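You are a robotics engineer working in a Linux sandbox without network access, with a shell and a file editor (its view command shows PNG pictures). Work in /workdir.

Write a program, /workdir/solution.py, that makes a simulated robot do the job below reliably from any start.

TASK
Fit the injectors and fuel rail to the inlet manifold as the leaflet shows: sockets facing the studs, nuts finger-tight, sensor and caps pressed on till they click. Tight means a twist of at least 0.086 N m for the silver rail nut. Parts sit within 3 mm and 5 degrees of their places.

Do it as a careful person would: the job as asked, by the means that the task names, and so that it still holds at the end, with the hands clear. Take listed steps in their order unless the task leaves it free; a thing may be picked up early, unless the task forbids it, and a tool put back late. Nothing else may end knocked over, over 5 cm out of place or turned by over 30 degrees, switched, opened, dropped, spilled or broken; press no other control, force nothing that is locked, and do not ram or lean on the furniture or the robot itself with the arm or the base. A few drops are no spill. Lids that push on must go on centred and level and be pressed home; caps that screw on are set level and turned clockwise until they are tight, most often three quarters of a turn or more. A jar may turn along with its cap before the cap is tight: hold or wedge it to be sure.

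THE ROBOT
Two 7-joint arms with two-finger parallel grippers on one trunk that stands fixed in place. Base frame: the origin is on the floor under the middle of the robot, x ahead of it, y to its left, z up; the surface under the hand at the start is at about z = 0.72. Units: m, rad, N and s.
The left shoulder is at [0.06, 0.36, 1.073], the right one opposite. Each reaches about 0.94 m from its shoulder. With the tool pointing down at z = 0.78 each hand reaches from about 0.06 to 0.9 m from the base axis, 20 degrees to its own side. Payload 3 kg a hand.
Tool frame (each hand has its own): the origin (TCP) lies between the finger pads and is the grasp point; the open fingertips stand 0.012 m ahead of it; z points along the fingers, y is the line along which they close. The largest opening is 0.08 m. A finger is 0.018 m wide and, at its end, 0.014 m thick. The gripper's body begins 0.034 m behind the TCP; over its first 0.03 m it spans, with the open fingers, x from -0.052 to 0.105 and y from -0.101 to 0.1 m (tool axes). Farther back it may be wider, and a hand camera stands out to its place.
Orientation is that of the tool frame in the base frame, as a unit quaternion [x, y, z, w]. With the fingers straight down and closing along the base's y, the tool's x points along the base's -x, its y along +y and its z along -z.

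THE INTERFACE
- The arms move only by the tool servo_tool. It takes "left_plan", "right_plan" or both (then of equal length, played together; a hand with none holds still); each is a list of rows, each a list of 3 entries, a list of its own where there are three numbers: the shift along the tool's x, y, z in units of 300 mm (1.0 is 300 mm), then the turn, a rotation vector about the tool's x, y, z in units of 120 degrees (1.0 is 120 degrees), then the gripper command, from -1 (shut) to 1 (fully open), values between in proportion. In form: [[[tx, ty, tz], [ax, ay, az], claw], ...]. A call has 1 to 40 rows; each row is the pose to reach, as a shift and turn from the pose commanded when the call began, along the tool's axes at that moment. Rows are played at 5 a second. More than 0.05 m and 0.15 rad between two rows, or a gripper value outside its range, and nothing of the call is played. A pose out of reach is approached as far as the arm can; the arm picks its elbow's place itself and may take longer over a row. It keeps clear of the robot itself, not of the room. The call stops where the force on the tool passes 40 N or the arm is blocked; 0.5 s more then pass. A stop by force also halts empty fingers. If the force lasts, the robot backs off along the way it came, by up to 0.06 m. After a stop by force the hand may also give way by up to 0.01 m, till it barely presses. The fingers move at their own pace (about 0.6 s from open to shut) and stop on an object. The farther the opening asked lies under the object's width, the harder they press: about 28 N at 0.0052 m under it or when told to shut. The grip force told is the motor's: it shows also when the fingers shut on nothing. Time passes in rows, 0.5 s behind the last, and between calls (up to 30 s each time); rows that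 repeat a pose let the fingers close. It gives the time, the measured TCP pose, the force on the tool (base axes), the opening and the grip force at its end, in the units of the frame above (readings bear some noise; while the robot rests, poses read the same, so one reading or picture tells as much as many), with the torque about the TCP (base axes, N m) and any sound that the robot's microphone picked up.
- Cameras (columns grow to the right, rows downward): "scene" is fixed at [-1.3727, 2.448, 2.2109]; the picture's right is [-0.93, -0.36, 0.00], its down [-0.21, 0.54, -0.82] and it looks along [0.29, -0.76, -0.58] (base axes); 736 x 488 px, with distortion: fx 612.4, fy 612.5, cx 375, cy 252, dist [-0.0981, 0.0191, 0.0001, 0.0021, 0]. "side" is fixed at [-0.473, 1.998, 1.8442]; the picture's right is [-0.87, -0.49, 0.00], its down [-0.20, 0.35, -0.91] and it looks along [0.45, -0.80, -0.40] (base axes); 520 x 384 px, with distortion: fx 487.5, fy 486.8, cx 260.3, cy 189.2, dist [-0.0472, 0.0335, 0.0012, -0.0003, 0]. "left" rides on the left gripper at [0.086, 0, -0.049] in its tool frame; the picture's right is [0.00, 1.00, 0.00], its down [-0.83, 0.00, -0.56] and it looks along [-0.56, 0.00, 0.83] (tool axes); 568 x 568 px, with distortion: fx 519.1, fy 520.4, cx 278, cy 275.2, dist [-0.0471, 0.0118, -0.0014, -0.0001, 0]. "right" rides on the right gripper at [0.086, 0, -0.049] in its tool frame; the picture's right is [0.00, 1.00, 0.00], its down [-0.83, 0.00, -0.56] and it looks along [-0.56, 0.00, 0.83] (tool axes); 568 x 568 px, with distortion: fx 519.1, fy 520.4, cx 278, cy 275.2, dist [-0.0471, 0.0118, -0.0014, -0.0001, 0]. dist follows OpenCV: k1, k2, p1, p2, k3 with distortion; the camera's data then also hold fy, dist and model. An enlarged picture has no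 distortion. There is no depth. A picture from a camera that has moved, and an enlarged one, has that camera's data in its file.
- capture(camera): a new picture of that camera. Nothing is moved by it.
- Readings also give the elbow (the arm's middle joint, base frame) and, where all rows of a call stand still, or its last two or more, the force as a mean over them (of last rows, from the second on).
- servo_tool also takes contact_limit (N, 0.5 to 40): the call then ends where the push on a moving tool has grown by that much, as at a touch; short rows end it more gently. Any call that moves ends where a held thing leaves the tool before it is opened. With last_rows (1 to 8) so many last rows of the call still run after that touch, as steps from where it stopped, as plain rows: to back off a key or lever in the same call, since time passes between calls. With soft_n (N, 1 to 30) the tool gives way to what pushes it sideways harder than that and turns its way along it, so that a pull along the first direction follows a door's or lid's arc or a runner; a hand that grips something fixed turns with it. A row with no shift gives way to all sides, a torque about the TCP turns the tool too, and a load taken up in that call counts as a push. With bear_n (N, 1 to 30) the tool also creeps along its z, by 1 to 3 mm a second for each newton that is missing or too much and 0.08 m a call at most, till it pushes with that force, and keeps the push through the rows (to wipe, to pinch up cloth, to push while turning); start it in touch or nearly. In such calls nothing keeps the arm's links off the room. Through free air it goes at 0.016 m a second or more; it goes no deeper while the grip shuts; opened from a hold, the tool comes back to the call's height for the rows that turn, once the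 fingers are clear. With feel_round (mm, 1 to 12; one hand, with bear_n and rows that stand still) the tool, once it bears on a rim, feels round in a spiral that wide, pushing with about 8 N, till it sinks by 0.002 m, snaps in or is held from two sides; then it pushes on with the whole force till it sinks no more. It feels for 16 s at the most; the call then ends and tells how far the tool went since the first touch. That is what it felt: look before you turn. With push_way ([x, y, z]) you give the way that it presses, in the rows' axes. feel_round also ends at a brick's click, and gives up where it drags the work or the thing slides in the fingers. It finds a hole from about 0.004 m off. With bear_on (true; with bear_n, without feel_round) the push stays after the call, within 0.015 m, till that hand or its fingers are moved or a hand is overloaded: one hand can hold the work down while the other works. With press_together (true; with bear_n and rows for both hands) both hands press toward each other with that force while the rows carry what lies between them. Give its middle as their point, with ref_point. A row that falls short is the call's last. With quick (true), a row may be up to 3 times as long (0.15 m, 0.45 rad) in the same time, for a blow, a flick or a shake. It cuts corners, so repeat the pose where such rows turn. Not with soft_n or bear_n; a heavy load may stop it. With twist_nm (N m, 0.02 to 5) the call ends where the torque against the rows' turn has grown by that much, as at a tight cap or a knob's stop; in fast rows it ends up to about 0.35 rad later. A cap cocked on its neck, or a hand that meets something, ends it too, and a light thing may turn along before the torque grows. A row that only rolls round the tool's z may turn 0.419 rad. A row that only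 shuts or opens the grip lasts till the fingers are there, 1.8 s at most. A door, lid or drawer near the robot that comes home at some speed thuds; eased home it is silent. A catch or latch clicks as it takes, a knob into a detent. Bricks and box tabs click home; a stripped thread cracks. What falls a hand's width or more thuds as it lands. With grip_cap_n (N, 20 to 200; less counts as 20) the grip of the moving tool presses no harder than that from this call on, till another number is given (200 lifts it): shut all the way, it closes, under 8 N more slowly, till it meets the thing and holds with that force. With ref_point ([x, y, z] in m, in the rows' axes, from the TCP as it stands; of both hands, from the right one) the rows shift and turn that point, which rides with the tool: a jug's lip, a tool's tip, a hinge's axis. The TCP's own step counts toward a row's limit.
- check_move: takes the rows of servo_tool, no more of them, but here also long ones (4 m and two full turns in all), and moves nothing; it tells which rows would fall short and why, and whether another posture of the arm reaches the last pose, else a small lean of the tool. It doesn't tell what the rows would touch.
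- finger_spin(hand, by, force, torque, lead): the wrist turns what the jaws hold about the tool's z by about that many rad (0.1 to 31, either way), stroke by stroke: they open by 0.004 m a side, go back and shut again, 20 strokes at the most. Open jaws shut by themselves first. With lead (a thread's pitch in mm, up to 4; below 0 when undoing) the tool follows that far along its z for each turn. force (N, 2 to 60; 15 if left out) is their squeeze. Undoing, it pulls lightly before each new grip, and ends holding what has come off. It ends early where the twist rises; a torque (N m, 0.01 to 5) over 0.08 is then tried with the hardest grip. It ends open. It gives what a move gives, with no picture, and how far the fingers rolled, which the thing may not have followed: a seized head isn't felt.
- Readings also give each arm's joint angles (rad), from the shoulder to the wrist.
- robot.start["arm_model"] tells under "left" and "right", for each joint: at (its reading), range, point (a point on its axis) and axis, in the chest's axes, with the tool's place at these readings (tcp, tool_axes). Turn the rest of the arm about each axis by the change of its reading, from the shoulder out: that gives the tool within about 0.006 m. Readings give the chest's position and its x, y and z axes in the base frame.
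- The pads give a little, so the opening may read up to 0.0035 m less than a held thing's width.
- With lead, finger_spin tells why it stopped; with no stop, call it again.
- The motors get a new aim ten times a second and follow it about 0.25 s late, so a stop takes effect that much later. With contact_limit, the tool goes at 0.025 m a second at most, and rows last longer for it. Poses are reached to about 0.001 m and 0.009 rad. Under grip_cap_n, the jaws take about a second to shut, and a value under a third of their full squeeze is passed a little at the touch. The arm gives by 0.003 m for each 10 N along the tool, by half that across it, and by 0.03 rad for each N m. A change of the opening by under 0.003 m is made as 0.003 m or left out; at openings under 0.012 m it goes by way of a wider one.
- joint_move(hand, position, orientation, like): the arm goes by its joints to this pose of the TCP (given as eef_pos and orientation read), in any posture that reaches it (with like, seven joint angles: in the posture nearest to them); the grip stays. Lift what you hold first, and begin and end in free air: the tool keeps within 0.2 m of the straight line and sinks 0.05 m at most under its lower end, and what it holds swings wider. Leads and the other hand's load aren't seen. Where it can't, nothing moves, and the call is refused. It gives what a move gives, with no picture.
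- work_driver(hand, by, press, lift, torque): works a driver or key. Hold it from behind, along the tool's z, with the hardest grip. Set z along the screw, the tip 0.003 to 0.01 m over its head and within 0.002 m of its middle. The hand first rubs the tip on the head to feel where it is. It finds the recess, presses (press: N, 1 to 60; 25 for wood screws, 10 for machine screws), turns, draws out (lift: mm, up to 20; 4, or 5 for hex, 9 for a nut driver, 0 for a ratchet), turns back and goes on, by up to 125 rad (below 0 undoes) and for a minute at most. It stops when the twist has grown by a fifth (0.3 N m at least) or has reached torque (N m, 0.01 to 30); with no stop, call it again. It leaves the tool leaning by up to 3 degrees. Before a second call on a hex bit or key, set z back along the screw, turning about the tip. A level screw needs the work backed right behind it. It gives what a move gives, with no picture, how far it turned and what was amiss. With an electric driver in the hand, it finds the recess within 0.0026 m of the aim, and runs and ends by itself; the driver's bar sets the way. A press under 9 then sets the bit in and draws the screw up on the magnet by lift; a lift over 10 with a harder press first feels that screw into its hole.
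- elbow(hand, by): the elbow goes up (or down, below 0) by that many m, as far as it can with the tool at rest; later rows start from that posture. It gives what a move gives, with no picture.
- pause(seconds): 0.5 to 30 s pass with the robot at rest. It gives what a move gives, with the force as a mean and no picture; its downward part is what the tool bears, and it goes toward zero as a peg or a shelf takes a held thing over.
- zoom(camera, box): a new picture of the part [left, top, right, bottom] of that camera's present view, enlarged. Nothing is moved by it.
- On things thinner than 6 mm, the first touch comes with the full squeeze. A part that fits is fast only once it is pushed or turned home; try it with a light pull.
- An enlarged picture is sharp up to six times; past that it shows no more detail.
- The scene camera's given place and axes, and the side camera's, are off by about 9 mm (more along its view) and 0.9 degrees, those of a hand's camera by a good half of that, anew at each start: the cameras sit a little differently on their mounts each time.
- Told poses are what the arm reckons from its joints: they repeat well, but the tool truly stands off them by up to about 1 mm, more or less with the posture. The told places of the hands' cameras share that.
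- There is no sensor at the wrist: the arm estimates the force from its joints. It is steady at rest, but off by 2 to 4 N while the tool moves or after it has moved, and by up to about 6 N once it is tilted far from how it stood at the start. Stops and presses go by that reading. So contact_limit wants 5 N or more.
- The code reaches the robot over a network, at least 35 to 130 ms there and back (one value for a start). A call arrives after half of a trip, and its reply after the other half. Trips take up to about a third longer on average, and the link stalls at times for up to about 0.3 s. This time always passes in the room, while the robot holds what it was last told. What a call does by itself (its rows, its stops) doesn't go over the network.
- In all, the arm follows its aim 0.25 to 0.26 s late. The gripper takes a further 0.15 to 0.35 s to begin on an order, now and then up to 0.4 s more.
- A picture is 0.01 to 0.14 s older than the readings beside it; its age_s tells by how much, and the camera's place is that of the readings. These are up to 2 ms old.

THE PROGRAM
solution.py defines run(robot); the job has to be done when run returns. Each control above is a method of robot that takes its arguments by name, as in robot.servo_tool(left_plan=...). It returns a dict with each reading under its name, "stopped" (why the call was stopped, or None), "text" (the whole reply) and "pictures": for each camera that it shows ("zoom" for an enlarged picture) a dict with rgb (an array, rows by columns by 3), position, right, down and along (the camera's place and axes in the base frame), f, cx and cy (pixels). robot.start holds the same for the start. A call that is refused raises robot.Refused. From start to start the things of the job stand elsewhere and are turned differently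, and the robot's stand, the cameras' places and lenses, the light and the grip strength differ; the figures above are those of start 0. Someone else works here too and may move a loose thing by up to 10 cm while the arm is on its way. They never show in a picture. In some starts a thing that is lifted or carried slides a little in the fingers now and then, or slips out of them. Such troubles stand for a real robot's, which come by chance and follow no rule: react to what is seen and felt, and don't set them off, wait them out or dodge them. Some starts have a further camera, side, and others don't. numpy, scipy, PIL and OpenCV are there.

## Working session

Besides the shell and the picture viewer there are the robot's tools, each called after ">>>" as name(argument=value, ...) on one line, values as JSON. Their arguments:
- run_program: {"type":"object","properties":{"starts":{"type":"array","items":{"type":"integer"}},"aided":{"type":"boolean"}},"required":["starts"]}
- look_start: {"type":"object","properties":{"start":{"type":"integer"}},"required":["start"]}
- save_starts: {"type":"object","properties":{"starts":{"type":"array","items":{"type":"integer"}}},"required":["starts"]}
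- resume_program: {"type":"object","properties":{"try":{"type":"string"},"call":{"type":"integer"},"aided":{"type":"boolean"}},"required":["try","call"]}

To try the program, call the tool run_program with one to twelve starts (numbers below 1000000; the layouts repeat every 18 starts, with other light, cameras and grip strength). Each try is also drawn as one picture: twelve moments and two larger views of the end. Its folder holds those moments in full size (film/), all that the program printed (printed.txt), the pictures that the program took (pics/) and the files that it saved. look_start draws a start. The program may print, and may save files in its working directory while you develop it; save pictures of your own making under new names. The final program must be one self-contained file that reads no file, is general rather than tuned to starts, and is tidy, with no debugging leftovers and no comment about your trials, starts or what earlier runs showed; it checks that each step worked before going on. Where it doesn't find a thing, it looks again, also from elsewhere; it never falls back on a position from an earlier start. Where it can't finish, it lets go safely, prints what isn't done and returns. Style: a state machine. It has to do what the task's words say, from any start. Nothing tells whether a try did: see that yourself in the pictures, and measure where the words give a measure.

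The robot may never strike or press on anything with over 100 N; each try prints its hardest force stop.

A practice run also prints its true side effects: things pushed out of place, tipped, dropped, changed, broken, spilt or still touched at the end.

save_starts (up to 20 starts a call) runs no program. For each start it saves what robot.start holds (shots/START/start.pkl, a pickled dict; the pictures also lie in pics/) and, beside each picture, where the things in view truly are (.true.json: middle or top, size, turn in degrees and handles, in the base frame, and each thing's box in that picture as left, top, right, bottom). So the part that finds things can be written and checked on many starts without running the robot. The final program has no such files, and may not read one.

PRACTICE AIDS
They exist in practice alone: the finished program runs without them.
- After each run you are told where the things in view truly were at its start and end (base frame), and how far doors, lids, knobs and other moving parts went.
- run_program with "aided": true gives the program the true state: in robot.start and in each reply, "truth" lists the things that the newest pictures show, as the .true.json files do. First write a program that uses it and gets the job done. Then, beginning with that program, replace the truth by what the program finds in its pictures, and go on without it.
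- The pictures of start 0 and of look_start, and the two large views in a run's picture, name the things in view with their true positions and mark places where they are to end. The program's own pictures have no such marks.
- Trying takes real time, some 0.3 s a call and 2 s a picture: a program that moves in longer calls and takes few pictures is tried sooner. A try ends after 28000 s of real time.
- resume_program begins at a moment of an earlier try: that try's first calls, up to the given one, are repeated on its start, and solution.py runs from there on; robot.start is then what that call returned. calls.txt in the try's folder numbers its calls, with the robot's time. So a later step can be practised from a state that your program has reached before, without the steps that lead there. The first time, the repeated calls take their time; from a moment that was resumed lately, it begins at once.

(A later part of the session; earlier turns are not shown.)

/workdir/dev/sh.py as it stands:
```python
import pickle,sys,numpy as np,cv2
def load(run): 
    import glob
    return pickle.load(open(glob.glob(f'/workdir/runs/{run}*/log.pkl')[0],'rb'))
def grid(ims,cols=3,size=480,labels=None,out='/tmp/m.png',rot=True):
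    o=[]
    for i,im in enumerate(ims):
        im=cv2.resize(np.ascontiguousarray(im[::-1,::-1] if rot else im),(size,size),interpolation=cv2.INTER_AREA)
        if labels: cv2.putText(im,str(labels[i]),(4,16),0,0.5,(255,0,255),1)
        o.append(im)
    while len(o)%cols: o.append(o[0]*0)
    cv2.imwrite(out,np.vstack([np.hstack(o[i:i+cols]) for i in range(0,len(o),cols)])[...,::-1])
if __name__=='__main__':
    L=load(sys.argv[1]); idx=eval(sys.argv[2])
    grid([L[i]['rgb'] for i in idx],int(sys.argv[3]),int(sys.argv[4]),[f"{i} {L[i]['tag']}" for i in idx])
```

```bash
cd /workdir && cat src/d_bench.py
```

```text
# ---------------------------------------------------------------------------------------------
# What is where on the bench
# ---------------------------------------------------------------------------------------------

BENCH_HEIGHT = 0.72
LEVEL, FREE = (0, 1, 5), range(6)


@dataclass(eq=False)
class Part:
    kind: Kind
    pose: np.ndarray
    views: list = field(default_factory=list)
    trust: float = 1.0      # how well it fits its pictures
    merit: float = 0.0      # how much of them it explains
    fitted: bool = False

    @property
    def point(self):
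        return apply(self.pose, self.kind.key)

    @property
    def solids(self):
        return self.kind.shape.placed(self.pose)


def blobs(mask):
    """The middles and areas of the connected pieces of a mask."""
    mask = cv2.morphologyEx(mask.astype(np.uint8), cv2.MORPH_OPEN, np.ones((3, 3)))
    _, _, stats, middles = cv2.connectedComponentsWithStats(mask)
    return list(zip(middles[1:], stats[1:, cv2.CC_STAT_AREA]))


def pixels_of(mask, step=4):
    return np.argwhere(mask[::step, ::step])[:, ::-1] * float(step)


class Bench:
    """The bench top with the manifold, its holders, the leaflet and the parts."""

    def __init__(self):
        self.height = BENCH_HEIGHT
        self.outline = self.manifold = self.leaflet = None
        self.parts = []

    @property
    def fixture(self):
        if self.manifold is None:
            return []
        return [solid for shape in (MANIFOLD, RACK, BLOCK) for solid in shape.placed(self.manifold)]

    @property
    def card(self):
        return [] if self.leaflet is None else LEAFLET.placed(self.leaflet)

    def solids(self, without=None):
        return self.fixture + self.card + [solid for part in self.parts if part is not without for solid in part.solids]

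    def loose(self, kind):
        return [part for part in self.parts if part.kind is kind and not part.fitted]

    def missing(self, kind):
        return kind.count - sum(part.kind is kind for part in self.parts)

    def ground(self, view, pixels):
        rays = view.rays(pixels)
        return view.eye + rays * ((self.height - view.eye[2]) / np.minimum(rays[..., 2:], -1e-3))

    def top_mask(self, view):
        """The pixels whose rays end on the bench top."""
        points = self.ground(view, np.stack(np.meshgrid(*(np.arange(0, n, 8.0) + 4 for n in view.size)), -1))
        sides = np.roll(self.outline, -1, 0) - self.outline
        to = points[..., None, :2] - self.outline
        inside = (sides[:, 0] * to[..., 1] - sides[:, 1] * to[..., 0] >= 0).all(-1)
        return cv2.resize(inside.astype(np.uint8), tuple(view.size), interpolation=cv2.INTER_NEAREST) > 0

    def find_outline(self, views):
        points = []
        for view in views:
            plain = (np.abs(view.tones[..., :2]) < 0.05).all(-1).astype(np.uint8)
            plain = cv2.morphologyEx(cv2.medianBlur(plain, 5), cv2.MORPH_OPEN, np.ones((31, 31)))
            points.append(self.ground(view, pixels_of(plain))[:, :2])
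        points = np.vstack(points)
        self.outline = cv2.convexHull(points[norm(points) < 1.6].astype(np.float32))[:, 0].astype(float)

    def find_large(self, shape, colour, views, starts):
        """Place a large thing that stands on the bench where most of its colour is seen."""
        masks = [self.top_mask(view) & ~silhouette(view, self.fixture + view.fingers, 8) for view in views]
        seen = [self.ground(view, pixels_of(cv2.medianBlur(((likeness(view.tones, colour) > 0) & mask).astype(np.uint8), 15)))
                for view, mask in zip(views, masks)]
        if sum(map(len, seen)) < 300:
            return None
        middle = np.median(np.vstack(seen), 0)
        best = np.argsort([-(norm(points - middle) < shape.radius).sum() for points in seen])[:3]
        patches = [Patch(views[k], shape, middle, 0.08, mask=masks[k]) for k in best]
        poses = [pose(None, middle) @ spin @ shift(-x) for spin in spins(18) for x in starts]
        poses.sort(key=lambda T: -sum(patch.score(T) for patch in patches))
        _, T = max((climb(patches, T, shape.middle, LEVEL, 32 * MM, 1 * MM) for T in poses[:6]), key=lambda found: found[0])
        return T if quality(patches, T) > 0.4 else None

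    def patches(self, kind, point, views, part=None, slack=8 * MM):
        known = self.solids(part)
        ahead = [(view, point + unit(view.eye - point) * 12 * MM) for view in views]
        near = sorted((view for view, front in ahead if view.shows(front, known)), key=lambda view: norm(view.eye - point))
        slack += norm(kind.key - kind.shape.middle)
        return [Patch(view, kind.shape, point, slack, known) for view in near[:3]]

    def leans(self, kind, T):
        """Whether a part may rest on the manifold or a holder and not just on the bench."""
        return distance(self.fixture, apply(T, kind.shape.skin)).min() < 1.5 * MM

    def explain(self, kind, view, pixel, views):
        """The part of a kind that best explains a blob."""
        options = []
        for point in self.seeds(kind, view, pixel, views):
            patches = self.patches(kind, point, views)
            raised = point[2] > self.height + 20 * MM or distance(self.fixture, point[None])[0] < 12 * MM
            found = []
            for rest in kind.rests if patches else ():
                height = apply(rest, kind.key)[2]
                x, y, z = (point if raised else view.on_level(pixel, self.height + height)) - height * EZ
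                upright = kind.symmetry > 1 and abs(rest[2, 2]) > 0.99
                poses = [shift(x, y, z) @ spin @ rest for spin in spins(1 if upright else 18)]
                if raised and not upright:
                    poses += [T @ shift(*kind.key) @ turn(tip * np.cross(rest[2, :3], EZ)) @ shift(*-kind.key)
                              for T in poses for tip in (-0.6, 0.6)]
                poses.sort(key=lambda T: -sum(patch.score(T) for patch in patches))
                found += [climb(patches, T, kind.key, FREE if raised else LEVEL, kind.shape.radius / 5, 0.4 * MM)
                          for T in poses[:2]]
            found.sort(key=lambda entry: -entry[0])
            options += [self.judge(kind, T, patches, raised) for score, T in found[:4] if score > max(0.8 * found[0][0], 0)]
        return max(options, key=lambda part: part.merit, default=None)

    def judge(self, kind, T, patches, raised, part=None):
        """Fit a part's edges, and weigh how well it then explains the pictures."""
        views, blockers = [patch.view for patch in patches], self.solids(part)
        free = raised or self.leans(kind, T)
        spread = (2, 2, 3, 6, 6, 6) if free else (2, 2, 0.3, 0, 0, 6)
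        if not free and kind is NUT:
            spread = (2, 2, 0.3, 0, 0, 30)
        T, found = fit_edges(kind.shape, T, views, spread, 1.5 * MM, blockers=blockers)
        shown = max(patch.best_score(T)[1] for patch in patches)
        spill = np.mean([patch.spill(T, kind.colour) for patch in patches])
        trust = (quality(patches, T) - spill) * min(1.0, shown / 0.6) * min(1.0, found / 0.5) ** 2
        area = sum(patch.score(T) for patch in patches) / sum(patch.weight * patch.best_score(T)[1] + 1e-6 for patch in patches)
        usual = angle(T[2, :3], kind.ups[0]) < 10 * DEG or kind.symmetry == 1
        merit = max(area, 0) * (found + 0.3) * (1 - spill) * (1.12 if usual else 1) * (0.95 if raised else 1)
        return Part(kind, T, views, trust, merit)

    def seeds(self, kind, view, pixel, views):
        """Where along a blob's ray a part may be: on the bench, or on the fixture if other views agree."""
        low = view.on_level(pixel, self.height + apply(kind.rests[0], kind.key)[2])
        points = low + unit(view.eye - low) * np.arange(4, 170, 2)[:, None] * MM
        room = distance(self.fixture, points)
        if room.min() < 0:
            points, room = points[np.flatnonzero(room < 0)[-1]:], room[np.flatnonzero(room < 0)[-1]:]
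        if not ((room > 3 * MM) & (room < 18 * MM)).any():
            return [low]
        points = points[(room > 3 * MM) & (room < 18 * MM)]
        votes = -points[:, 2]
        for other in views:
            pixels = other.project(points)[0][:, None] + list(itertools.product((-4, 0, 4), repeat=2))
            tones = cv2.remap(other.tones, pixels.astype(np.float32), None, cv2.INTER_LINEAR)
            votes = votes + (likeness(tones, kind.colour).mean(1) + 1) * other.frames(points)
        return [low, points[votes.argmax()]]

    def scan(self, views):
        """Add the parts that the views show and that aren't known yet."""
        tops = [self.top_mask(view) & ~silhouette(view, self.card + view.fingers, 5) for view in views]
        for colour in (BLUE, YELLOW, GREEN, RED, BLACK, METAL):
            kinds = [kind for kind in KINDS if kind.colour == colour and (self.missing(kind) or self.loose(kind))]
            wanted = any(self.missing(kind) for kind in kinds)
            found = []
            for view, top in zip(views, tops) if kinds else ():
                skip = [solid for solid in self.fixture
                        if not wanted or colour in (BLACK, METAL) or solid.colour == colour]
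                skip += [solid for part in self.parts for solid in part.solids]
                for pixel, area in blobs((likeness(view.tones, colour) > 0) & top & ~silhouette(view, skip, 3)):
                    found.append((area * (view.project(self.ground(view, pixel))[1] / view.f / MM) ** 2, pixel, view))
            for area, pixel, view in sorted(found, key=lambda blob: -blob[0]):
                column, row = pixel.round().astype(int)
                if silhouette(view, [solid for part in self.parts for solid in part.solids], 4)[row, column]:
                    continue
                options = [self.explain(kind, view, pixel, views) for kind in kinds
                           if 0.1 < area / (math.pi * kind.shape.radius * min(kind.shape.radius, 12 * MM) / MM ** 2) < 2]
                if options := [part for part in options if part and part.trust > 0.2]:
                    self.add(max(options, key=lambda part: part.merit), views)

    def add(self, part, views):
        """Enter a part; if there are too many of its kind, drop the one that is least sure."""
        self.parts.append(part)
        if self.missing(part.kind) < 0:
            def sureness(other):
                unseen = not any(view in other.views for view in views)
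                return other.trust - (0.4 if unseen and norm(other.point - part.point) < 0.12 else 0)
            self.parts.remove(min(self.loose(part.kind), key=sureness))
```

```bash
cd /workdir && cat src/e_motion.py; cat dev/x_survey.py; cat dev/fake.py; cat dev/lib.py
```

```text
# ---------------------------------------------------------------------------------------------
# Reach, room and moves
# ---------------------------------------------------------------------------------------------

DOWN = pose(np.diag([-1.0, 1.0, -1.0]))
WIDE = 0.08


class Trouble(Exception):
    """A step did not go as planned."""


class Chain:
    """The kinematics of one arm. Every method takes many postures or poses at once."""

    EASY = np.array([0, 0.2, 0, 1.9, 0, 1.2, 0])

    def __init__(self, model, chest):
        self.zero = np.array(model['at'])
        self.low, self.high = np.array(model['range']).T
        self.points = apply(chest, model['point'])
        self.axes = unit(model['axis']) @ chest[:3, :3].T
        self.home = chest @ pose(Rotation.from_matrix(np.array(model['tool_axes']).T).as_matrix(), model['tcp'])

    def forward(self, q):
        """The tool's pose, the Jacobian and the joints' places."""
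        R, p = np.tile(np.eye(3), (len(q), 1, 1)), np.zeros((len(q), 3))
        points, axes = [], []
        for point, axis, by in zip(self.points, self.axes, (q - self.zero).T[:, :, None, None]):
            points.append(R @ point + p)
            axes.append(R @ axis)
            K = np.cross(np.eye(3), axis)
            R = R @ (np.eye(3) + np.sin(by) * K + (1 - np.cos(by)) * (K @ K))
            p = points[-1] - R @ point
        T = np.tile(np.eye(4), (len(q), 1, 1))
        T[:, :3, :3], T[:, :3, 3] = R @ self.home[:3, :3], R @ self.home[:3, 3] + p
        points, axes = np.stack(points, 1), np.stack(axes, 1)
        return T, np.concatenate([np.cross(axes, T[:, None, :3, 3] - points), axes], 2).transpose(0, 2, 1), points

    def strains(self, q):
        """For each joint, how ill at ease it is."""
        margin = np.minimum(q - self.low, self.high - q)
        cost = (np.maximum(0.5 - margin, 0) / 0.4) ** 2 + (0.03, 0.03, 0.06, 0.03, 0.06, 0.03, 0.03) * (q - self.EASY) ** 2
        cost[:, 3] += (np.maximum(0.95 - q[:, 3], 0) / 0.4) ** 2
        cost[:, 5] += (np.maximum(0.6 - q[:, 5], 0) / 0.6) ** 2 + (np.maximum(q[:, 5] - 2.2, 0) / 0.4) ** 2
        return cost

    def strain(self, q):
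        return self.strains(q).sum(1)

    def pursue(self, q, goals, steps, ease=0.0):
        """Move the joints as little as will reach the goals; give the postures and which have arrived."""
        for k in range(steps + 1):
            T, J, _ = self.forward(q)
            miss = np.hstack([goals[:, :3, 3] - T[:, :3, 3], rotation_vector(goals[:, :3, :3] @ T[:, :3, :3].transpose(0, 2, 1))])
            if k == steps:
                return q, (norm(miss[:, :3]) < 2 * MM) & (norm(miss[:, 3:]) < 0.01)
            relief = -(self.strains(q + 1e-3) - self.strains(q - 1e-3)) / 2e-3 * ease if ease and k < steps - 3 else 0 * q
            relief = relief / np.maximum(norm(relief) / 0.25, 1)[:, None]
            pull = np.linalg.solve(J @ J.transpose(0, 2, 1) + 2e-4 * np.eye(6), miss[..., None] - J @ relief[..., None])
            by = (J.transpose(0, 2, 1) @ pull)[..., 0] + relief
            q = np.clip(q + by / np.maximum(np.abs(by).max(1, keepdims=True) / 0.5, 1), self.low + 0.06, self.high - 0.06)
            q[:, 3] = np.maximum(q[:, 3], 0.52)

    def solve(self, goals):
        """The easiest postures for tool poses, and their strain; it is infinite out of reach."""
        best, least = np.tile(self.EASY, (len(goals), 1)), np.full(len(goals), np.inf)
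        wrist = goals[:, :3, 3] - 0.2 * goals[:, :3, 2] - self.points[0]
        for swivel in (0, 0.8, -0.8):
            todo = np.flatnonzero((least > 0.8) & (norm(wrist) < 0.82))
            if not len(todo):
                break
            q = np.tile(self.EASY, (len(todo), 1))
            q[:, 0] = np.arctan2(wrist[todo, 1], wrist[todo, 0]) * np.sign(self.axes[0, 2]) - swivel
            q[:, 2] = swivel
            T, J, _ = self.forward(q)
            roll = (rotation_vector(goals[todo, :3, :3] @ T[:, :3, :3].transpose(0, 2, 1)) * J[:, 3:, 6]).sum(1)
            middle = (self.low[6] + self.high[6]) / 2
            q[:, 6] = (roll - middle + math.pi) % (2 * math.pi) + middle - math.pi
            q, arrived = self.pursue(q, goals[todo], 18, ease=0.6)
            strain = np.where(arrived, self.strain(q), np.inf)
            better = strain < least[todo]
            best[todo[better]], least[todo[better]] = q[better], strain[better]
        return best, least

    def follow(self, q, path):
        """The postures along a path of poses, or None if the arm can't follow it smoothly."""
        postures = [q[None]]
        for T in path:
            q, arrived = self.pursue(postures[-1], T[None], 2)
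            if not arrived[0] or np.abs(q - postures[-1]).max() > 0.45:
                return None
            postures.append(q)
        return np.vstack(postures)


class Field:
    """The distance to a shape, looked up in a grid."""

    def __init__(self, shape, step, limit):
        self.step, self.low = step, shape.corners.min(0) - limit - step
        axes = [np.arange(low, high, step) for low, high in zip(self.low, shape.corners.max(0) + limit + 2 * step)]
        grid = np.stack(np.meshgrid(*axes, indexing='ij'), -1)
        self.values = distance(shape.solids, grid.reshape(-1, 3), limit).reshape(grid.shape[:3]).astype(np.float32)

    def least(self, poses, points):
        """For each pose of the shape, its distance to the nearest of the points."""
        result, top = [], np.array(self.values.shape) - 1
        for some in np.array_split(poses, len(poses) // 100 + 1):
            local = (points[None] - some[:, None, :3, 3]).astype(np.float32) @ some[:, :3, :3].astype(np.float32)
            index = np.clip((local - self.low) / self.step + 0.5, 0, top).astype(np.intp)
            result.append(self.values[index[..., 0], index[..., 1], index[..., 2]].min(1))
        return np.concatenate(result)


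HAND_FIELD = Field(HAND, 2.5 * MM, 0.03)
FINGER_POINTS = FINGER.skin[(FINGER.skin[:, 1] > 12 * MM) | (FINGER.skin[:, 2] > 5 * MM) | (np.abs(FINGER.skin[:, 0]) > 8 * MM)][::2]
FINGER_POINTS = np.vstack([FINGER_POINTS, FINGER.corners])


def spread_out(poses, points):
    return points @ poses[:, :3, :3].transpose(0, 2, 1) + poses[:, None, :3, 3]


class Room:
    """How much room the hand has among the things on the bench; the leaflet counts as closer than it is."""

    def __init__(self, bench, without=None):
        self.height, self.solids = bench.height, bench.solids(without)
        things = [(shape, bench.manifold) for shape in (MANIFOLD, RACK, BLOCK) if bench.manifold is not None]
        things += [(part.kind.shape, part.pose) for part in bench.parts if part is not without]
        if bench.leaflet is not None:
            things.append((LEAFLET, bench.leaflet @ shift(-8 * MM)))
            self.solids = self.solids + LEAFLET.placed(things[-1][1])
        points = np.vstack([apply(T, shape.skin) for shape, T in things] + [np.zeros((1, 3))])
        self.points = points[np.unique((points / (5 * MM)).round(), axis=0, return_index=True)[1]]

    def around(self, poses, points):
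        """The room round points that ride with each pose."""
        at = spread_out(poses, points)
        return np.minimum(distance(self.solids, at.reshape(-1, 3)).reshape(at.shape[:2]), at[..., 2] - self.height).min(1)

    def fingers(self, tools, opening):
        return self.around(tools, np.vstack([apply(T, FINGER_POINTS) for T in finger_poses(opening)]))

    def body(self, tools):
        corners = spread_out(tools, HAND.corners)
        low, high = corners.min((0, 1)) - 0.03, corners.max((0, 1)) + 0.03
        near = self.points[((self.points > low) & (self.points < high)).all(1)]
        room = self.around(tools, HAND.corners)
        return np.minimum(room, HAND_FIELD.least(tools, near)) if len(near) else room

    def links(self, joints):
        """The room round the wrist and the forearm, given the joints' places."""
        at = joints[:, None, 5] + np.array([0, 0.25, 0.5])[:, None] * (joints[:, None, 3] - joints[:, None, 5])
        room = np.minimum(distance(self.solids, at.reshape(-1, 3), 0.12).reshape(at.shape[:2]), at[..., 2] - self.height)
        return room.min(1) - 0.085


def divided(way, step=0.04, arc=0.13):
    """Evenly spaced poses along a way, without its first."""
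    path = []
    for A, B in zip(way, way[1:]):
        length, swept = gap(A, B)
        count = max(1, math.ceil(length / step), math.ceil(swept / arc))
        path += [between(A, B, (k + 1) / count) for k in range(count)]
    return path


def at_height(T, z):
    return moved(T, max(z - T[2, 3], 0) * EZ)


class Arm:
    """One arm with its gripper and camera."""

    def __init__(self, link, name):
        self.link, self.name = link, name
        start = link.robot.start
        self.chain = Chain(link.model[name], pose(np.array(start['chest axes']).T, start['chest position']))
        self.side = np.sign(self.chain.points[0, 1])
        self.aim = self.opening
        self.camera = None

    @property
    def tool(self):
        reading = self.link.reading
        return pose(Rotation.from_quat(reading[self.name + '_orientation']).as_matrix(), reading[self.name + '_eef_pos'])

    @property
    def joints(self):
        return np.array(self.link.reading[self.name + '_joint angles'])

    @property
    def opening(self):
        return self.link.reading[self.name + '_gripper_width']

    @property
    def force(self):
        return np.array(self.link.reading[self.name + '_wrist_force'])

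    def play(self, path, opening=None, **options):
        """Take the tool through poses that lie close together; give why it stopped, if it did."""
        self.aim = self.aim if opening is None else opening
        for first in range(0, len(path), 40):
            steps = [inverse(self.tool) @ T for T in path[first:first + 40]]
            rows = [[(T[:3, 3] / 0.3).tolist(), (rotation_vector(T) / (120 * DEG)).tolist(),
                     float(np.clip(2 * self.aim / WIDE - 1, -1, 1))] for T in steps]
            if stopped := self.link.call('servo_tool', **{self.name + '_plan': rows}, **options)['stopped']:
                return stopped
        return None

    def go(self, *way, opening=None, step=0.04, rest=0, **options):
        path = divided([self.tool, *way], step)
        return self.play(path + path[-1:] * rest, opening, **options)

    def settle(self, T, within=0.3 * MM):
        for _ in range(3):
            length, swept = gap(self.tool, T)
            if length < within and swept < 12 * within:
                break
            self.go(T, step=0.015, rest=1)

    def grip(self, opening, **options):
        return self.play([self.tool], opening, **options)

    def look(self, point=None, radius=None):
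        """A picture of all that the camera sees, or of what lies within a radius of a point."""
        size = self.link.picture_size
        box = [0, 0, size, size]
        if point is not None:
            x, y, z = apply(inverse(self.tool @ self.camera.mount), point)
            half = np.clip(self.link.focus * radius / z, size / 12, size / 2)
            u, v = np.clip(size / 2 + self.link.focus * np.array([x, y]) / z, half, size - half)
            box = [float(edge) for edge in (u - half, v - half, u + half, v + half)]
        picture = self.link.call('zoom', camera=self.name, box=box)['pictures']['zoom']
        told = pose(Rotation.from_matrix(np.column_stack([picture[k] for k in ('right', 'down', 'along')])).as_matrix(),
                    picture['position'])
        if self.camera is None:
            self.told_mount = inverse(self.tool) @ told
            self.camera = Camera(self.told_mount)
        return View(picture, self.camera, pose(told @ inverse(self.told_mount), self.tool[:3, 3]), self.opening)

    def has_room(self, path, room, load, opening):
        """Whether the hand, and the points that it carries, keep clear along a path."""
        tools = np.array(divided([self.tool, *path], 0.012, 0.08))
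        from_ends = np.minimum(*(norm(tools[:, :3, 3] - T[:3, 3]) for T in (self.tool, tools[-1])))
        clear = np.minimum(room.fingers(tools, opening), room.body(tools))
        if load is not None:
            clear = np.minimum(clear, room.around(tools, load))
        return (clear >= np.minimum(0.25 * from_ends + min(clear[0], clear[-1], 4 * MM) - 2 * MM, 18 * MM)).all()

    def ways(self, goal, posture, bench):
        """Paths to a pose, from low and direct ones to high ones that keep near the robot."""
        start = self.tool
        turning = self.chain.forward(np.linspace(self.joints, posture, 5))[0]
        if gap(start, goal)[1] < 1.2:
            turning = [between(start, goal, share) for share in np.linspace(0, 1, 5)]
        for rise, fall, pull in ((0, 0, 0), (0.03, 0.03, 0), (0.08, 0.08, 0), (0.14, 0.14, 0), (0.2, 0.2, 0), (0.2, 0.2, 0.1), (0.32, 0.32, 0.05)):
            for level in (False, True) if rise else (False,):
                top = max(start[2, 3], goal[2, 3], bench.height + rise + 0.08)
                A = at_height(start, top if level else min(start[2, 3] + rise, top))
                B = at_height(goal, top if level else min(goal[2, 3] + fall, top))
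                middle = [pose(R, A[:3, 3] + share * (B[:3, 3] - A[:3, 3]) - pull * math.sin(math.pi * share) * EX)
                          for R, share in zip(turning[1:4], (0.25, 0.5, 0.75))]
                way = [start, A, *middle, B, goal]
                yield evenly([T for T, before in zip(way, [None] + way) if before is None or sum(gap(T, before)) > 1e-4])

    def travel(self, goal, bench, part=None, opening=None):
        """Go to a pose through free air, holding a part or not."""
        room = Room(bench, part)
        load = None if part is None else apply(inverse(self.tool) @ part.pose, part.kind.shape.skin[::3])
        width = max(self.opening, opening or 0)
        (posture,), (strain,) = self.chain.solve(goal[None])
        if not np.isfinite(strain):
            raise Trouble('a pose is out of reach')
        for changed in (False, True):
            for path in self.ways(goal, posture, bench):
                postures = self.chain.follow(self.joints, path) if self.has_room(path, room, load, width) else None
                if postures is not None and room.links(self.chain.forward(postures)[2]).min() > 0 and (
                        changed or self.chain.strain(postures[-1:])[0] < strain + 0.5):
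                    if stopped := self.play(path + path[-1:], opening):
                        raise Trouble(stopped)
                    if gap(self.tool, goal)[0] < 0.012 and gap(self.tool, goal)[1] < 0.05:
                        return
                    break
            if not changed:
                self.change_posture(goal, posture, bench)
        raise Trouble('there is no free way')

    def change_posture(self, goal, posture, bench):
        """Rise, and go by the joints to a place above a pose, in the posture that suits it."""
        def aloft(T):
            return pose(T, (min(T[0, 3], 0.62), T[1, 3], max(T[2, 3], bench.height + 0.3)))
        if stopped := self.go(at_height(self.tool, bench.height + 0.2), aloft(self.tool)):
            raise Trouble(stopped)
        way = np.array(divided([goal, aloft(goal)]))
        like = posture[None]
        for T in way:
            like, _ = self.chain.pursue(like, T[None], 3)
        T = self.chain.forward(like)[0][0]
        try:
            stopped = self.link.call('joint_move', hand=self.name, position=T[:3, 3].tolist(), like=like[0].tolist(),
                                     orientation=Rotation.from_matrix(T[:3, :3]).as_quat().tolist())['stopped']
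        except self.link.robot.Refused as refusal:
            stopped = str(refusal)
        if stopped:
            raise Trouble(stopped)

    def viewpoint(self, point, distances, slant, heading, bench):
        """The tool pose from which to see a point, as near to a wished slant and heading as is easy."""
        options = list(itertools.product(distances, slant + np.array([0, -15, 15, 30]) * DEG, heading + np.arange(-5, 7) * 20 * DEG))
        tools = np.array([shift(*point) @ turn(h * EZ) @ turn(-s * EY) @ pose(np.column_stack([EY, EX, -EZ])) @ shift(z=-d)
                          @ inverse(self.camera.mount) for d, s, h in options])
        postures, cost = self.chain.solve(tools)
        room = Room(bench)
        clear = np.minimum.reduce([room.fingers(tools, WIDE), room.body(tools), room.links(self.chain.forward(postures)[2])])
        cost += [4 * abs(d - distances[0]) + 2.5 * abs(s - slant) + 1.5 * abs(h - heading) for d, s, h in options]
        cost[clear < 0.025] = np.inf
        for k in np.argsort(cost)[:np.isfinite(cost).sum()]:
            eye = (tools[k] @ self.camera.mount)[:3, 3]
            if not hidden(room.solids, eye, (point + unit(eye - point) * 0.03)[None])[0]:
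                return tools[k]
        return None


def evenly(way):
    """Poses along a way, about one row of the arm apart."""
    fine = [way[0]] + divided(way, 0.005, 0.016)
    gone = np.cumsum([0] + [max(length / 0.04, swept / 0.125) for length, swept in map(gap, fine, fine[1:])])
    marks = np.linspace(0, gone[-1], math.ceil(gone[-1] + 1e-6) + 1)[1:]
    return [fine[min(k, len(fine) - 1)] for k in np.searchsorted(gone, marks)]


class Link:
    """The robot, with the newest of its readings."""

    def __init__(self, robot):
        self.robot, self.reading = robot, dict(robot.start)
        self.model = robot.start['arm_model']
        picture = robot.start['pictures']['left']
        self.picture_size, self.focus = min(picture['rgb'].shape[:2]), picture['f']

    def call(self, control, **arguments):
        reply = getattr(self.robot, control)(**arguments)
        self.reading.update(reply)
        return reply


import pickle,time
LOG=[]; TXT=open('texts.txt','w')
_call=Link.call
def call(self,control,**a):
    r=_call(self,control,**a)
    TXT.write(f"--- {control} {({k:(len(v) if k.endswith('plan') else v) for k,v in a.items()})}\n{r['text']}\n"); TXT.flush()
    if control=='zoom':
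        P=dict(r['pictures']['zoom']); n=a['camera']; rd=self.reading
        P.update(arm=n,tag=TAG[0],pose=(np.array(rd[n+'_eef_pos']),Rotation.from_quat(rd[n+'_orientation']).as_matrix()),q=rd[n+'_joint angles'],width=rd[n+'_gripper_width'],truth=r.get('truth')); LOG.append(P)
    return r
Link.call=call; TAG=['']
def run(robot):
    try: run2(robot)
    finally: pickle.dump(LOG,open('log.pkl','wb'))
def run2(robot):
    link=Link(robot); arms=[Arm(link,n) for n in ('left','right')]; B=Bench(); V=[]
    TAG[0]='survey'
    for arm in arms:
        for x,y,p in ((0.46,0.14,0.42),(0.67,0.14,0.3),(0.67,0.47,0.3),(0.46,0.47,0.42)):
            arm.go(pose(DOWN@turn(p*EY),(x,y*arm.side,1.12)),rest=1); V.append(arm.look())
    B.find_outline(V); B.manifold=B.find_large(MANIFOLD,PLATE,V,[0.02]); B.leaflet=B.find_large(LEAFLET,PAPER,V,[0.05,0.12,0.2])
    TAG[0]='cal'
    for arm in arms:
        for s,h in ((35,-65),(5,-10),(45,0),(35,65)):
            T=arm.viewpoint(apply(B.manifold,(0.01,0,0.06)),(0.3,0.38,0.46),s*DEG,h*DEG,B)
            if T is None: print('none'); continue
            arm.travel(T,B); arm.look()
        arm.travel(pose(DOWN,(0.42,0.47*arm.side,1.08)),B)
from lib import *
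class Fake:
    class Refused(Exception): pass
    def __init__(s,n): s.start=pickle.load(open(f'/workdir/shots/{n}/start.pkl','rb'))
def bench(n):
    B=Bench(); parts,B.manifold,B.leaflet,B.outline=pickle.load(open(f'/tmp/bench{n}.pk','rb')); B.height=B.manifold[2,3]
    B.parts=[Part(KINDS[k],T) for k,T in parts]; return B
if __name__=='__main__':
    link=Link(Fake(0)); B=bench(0)
    for n in ('left','right'):
        arm=Arm(link,n); arm.camera=Camera(NOM)
        for s,h in ((35,-65),(5,-10),(45,0),(35,65)):
            t=time.time(); T=arm.viewpoint(apply(B.manifold,(0.01,0,0.06)),(0.3,0.38,0.46),s*DEG,h*DEG,B); t1=time.time()
            q,c=arm.chain.solve(T[None]); room=Room(B); t2=time.time()
            p=next(arm.ways(T,q[0],B)); t3=time.time(); ok=arm.has_room(p,room,None,.08); t4=time.time(); qq=arm.chain.follow(arm.joints,p)
            print(n,T[:3,3],(T@NOM)[:3,2],q[0],c,len(p),ok,None if qq is None else (qq[-1],arm.chain.strain(qq[-1:])),np.diff([t,t1,t2,t3,t4,time.time()]))
import sys,glob,pickle,time,json; sys.path.insert(0,'/workdir/dev')
from sh import load,grid
exec(compile(''.join(open(f).read() for f in sorted(glob.glob('/workdir/src/*.py'))),'/workdir/solution.py','exec'))
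np.set_printoptions(precision=2,suppress=True,linewidth=170)
NOM=pose(np.array([[0,1,0],[-0.8266,0,-0.5628],[-0.5628,0,0.8266]]).T,(0.086,0,-0.0485))
def told(P):
    U,_,V=np.linalg.svd(np.array([P['right'],P['down'],P['along']]).T); return pose(U@V,P['position'])
def mkview(P,cams):
    P=dict(P)
    if 'dist' in P:
        K=np.array([[P['f'],0,P['cx']],[0,P['fy'],P['cy']],[0,0,1]]); K2=np.array([[504.9,0,277.7],[0,504.9,274.2],[0,0,1]])
        P['rgb']=cv2.undistort(P['rgb'],K,np.array(P['dist']),None,K2); P.update(f=504.9,cx=277.7,cy=274.2)
    v=View(P,cams[P['arm']],pose(told(P)@inverse(NOM),P['pose'][0]),P['width']); v.truth=P.get('truth'); v.arm=P['arm']; v.tag=P['tag']; v.P=P; return v
def survey(s):
    cams={n:Camera(NOM.copy()) for n in ('left','right')}
    return [mkview(P,cams) for P in pickle.load(open(sorted(glob.glob(f'/workdir/runs/0[01][901]_start{s}/log.pkl'))[-1],'rb'))]
def overlay(view,things,size=568,col=(255,0,255)):
    im=cv2.resize(view.rgb.clip(0,255).astype(np.uint8),(size,size))
    for shape,T in things:
        e=edge_terms(view,shape,T,[],1e-4)
        if e is None: continue
        for u,v in (view.project(e[0])[0]+.5)*size/568-.5: cv2.circle(im,(int(u*8),int(v*8)),2,col,-1,cv2.LINE_AA,3)
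    return im
```

```bash
cd /workdir && ls runs/011_start* | head -40; ls runs/; python3 - <<'E'
import json,glob
f=glob.glob('/workdir/shots/0/**/*scene*.true.json',recursive=True); print(f)
d=json.load(open(f[0]))
for t in (d if isinstance(d,list) else d.get('things',d)): print(t)
E
sed -n 1,30p runs/011_start17/texts.txt | cut -c1-900
```

```text
runs/011_start10:
calls.txt
film
film.png
log.pkl
pics
printed.txt
solution.py
texts.txt

runs/011_start11:
calls.txt
film
film.png
log.pkl
pics
printed.txt
solution.py
texts.txt

runs/011_start12:
calls.txt
film
film.png
log.pkl
pics
printed.txt
solution.py
texts.txt

runs/011_start13:
calls.txt
film
film.png
log.pkl
pics
printed.txt
solution.py
texts.txt

002_start0
003_start0
004_start0
004_start1
005_start0
005_start1
005_start2
005_start3
005_start4
005_start5
005_start6
005_start7
005_start8
006_start10
006_start11
006_start12
006_start13
006_start14
006_start15
006_start16
006_start17
006_start9
007_start0
008_start0
009_start0
009_start15
010_start1
010_start2
010_start3
010_start4
010_start5
010_start6
010_start7
010_start8
011_start10
011_start11
011_start12
011_start13
011_start14
011_start16
011_start17
011_start9
['/workdir/shots/0/pics/000_scene.true.json']
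{'name': 'fuel injector', 'centre': [0.542, 0.215, 0.728], 'size': [0.017, 0.03, 0.08], 'yaw': -161.0, 'tilt': 90, 'foot_top_z': [0.719, 0.738], 'box': [183, 165, 191, 173]}
{'name': 'fuel injector', 'centre': [0.663, 0.281, 0.728], 'size': [0.017, 0.03, 0.08], 'yaw': 92.0, 'tilt': 90, 'foot_top_z': [0.719, 0.738], 'box': [152, 167, 166, 174]}
{'name': 'fuel injector', 'centre': [0.474, 0.226, 0.728], 'size': [0.017, 0.03, 0.08], 'yaw': 131.0, 'tilt': 90, 'foot_top_z': [0.719, 0.738], 'box': [189, 170, 204, 175]}
{'name': 'rail spacer', 'centre': [0.522, -0.167, 0.735], 'size': [0.017, 0.017, 0.03], 'yaw': 5.0, 'tilt': 0, 'foot_top_z': [0.72, 0.75]}
{'name': 'fuel rail', 'centre': [0.627, -0.32, 0.74], 'size': [0.222, 0.061, 0.04], 'yaw': -6.0, 'tilt': 0, 'foot_top_z': [0.72, 0.76], 'box': [211, 118, 237, 129]}
{'name': 'silver rail nut', 'centre': [0.601, -0.237, 0.725], 'size': [0.017, 0.017, 0.011], 'yaw': -116.0, 'tilt': 0, 'foot_top_z': [0.72, 0.731]}
{'name': 'silver rail nut', 'centre': [0.809, -0.075, 0.725], 'size': [0.017, 0.017, 0.011], 'yaw': 62.0, 'tilt': 0, 'foot_top_z': [0.72, 0.731]}
{'name': 'air sensor', 'centre': [0.768, 0.495, 0.731], 'size': [0.022, 0.038, 0.029], 'yaw': 157.0, 'tilt': 90, 'foot_top_z': [0.72, 0.742], 'box': [112, 183, 120, 189]}
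{'name': 'yellow vacuum cap', 'centre': [0.651, -0.14, 0.728], 'size': [0.015, 0.015, 0.017], 'yaw': -18.0, 'tilt': 0, 'foot_top_z': [0.72, 0.737]}
{'name': 'red valve cap', 'centre': [0.782, 0.242, 0.728], 'size': [0.015, 0.015, 0.017], 'yaw': -90.0, 'tilt': 0, 'foot_top_z': [0.72, 0.737]}
--- servo_tool {'left_plan': 5}
t: 1.6
left_eef_pos: [0.4595, 0.1392, 1.1205]
left_orientation: [0.001, 0.978, 0.002, -0.208]
left_wrist_force: [1.4, 0.0, -1.3]
left_moment: [0.19, 0.24, -0.04]
left_gripper_width: 0.0799
left_gripper_force: 0.2
left_joint angles: [0.216, -0.068, 0.206, 1.979, 0.178, 1.616, 0.391]
left_elbow: [0.114, 0.3311, 1.394]
right_eef_pos: [0.499, -0.1705, 1.0989]
right_orientation: [0.0, 1.0, 0.001, 0.0]
right_wrist_force: [-0.6, 0.6, 0.6]
right_moment: [0.03, 0.11, 0.05]
right_gripper_width: 0.0799
right_gripper_force: 0.0
right_joint angles: [0.267, -0.23, 0.131, 2.253, 0.035, 1.117, 0.379]
right_elbow: [0.0642, -0.3478, 1.399]
left joints allow a turn about the tool's z of: [4.014, -1.571]
chest position: [-0.0001, 0.0001, 1.0732]
chest axes: [[1.0, -0.0001, 0.0], [0.0001, 1.0, 0.0], [0.0, 0.0, 1.0]]
--- zoom {'camera': 'left', 'box': [0, 0, 568, 568]}
0.97 times; it has an f, cx and cy of its own
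--- servo_tool {'left_plan': 7}
t: 3.6
left_eef_pos: [0.6704, 0.1414, 1.1186]
left_orientation: [0.0, 0.988, -0.002, -0.152]
left_wrist_force: [-0.8, -1.3, -0.4]
left_moment: [0.23, -0.1, 0.09]
left_gripper_width: 0.0799
```

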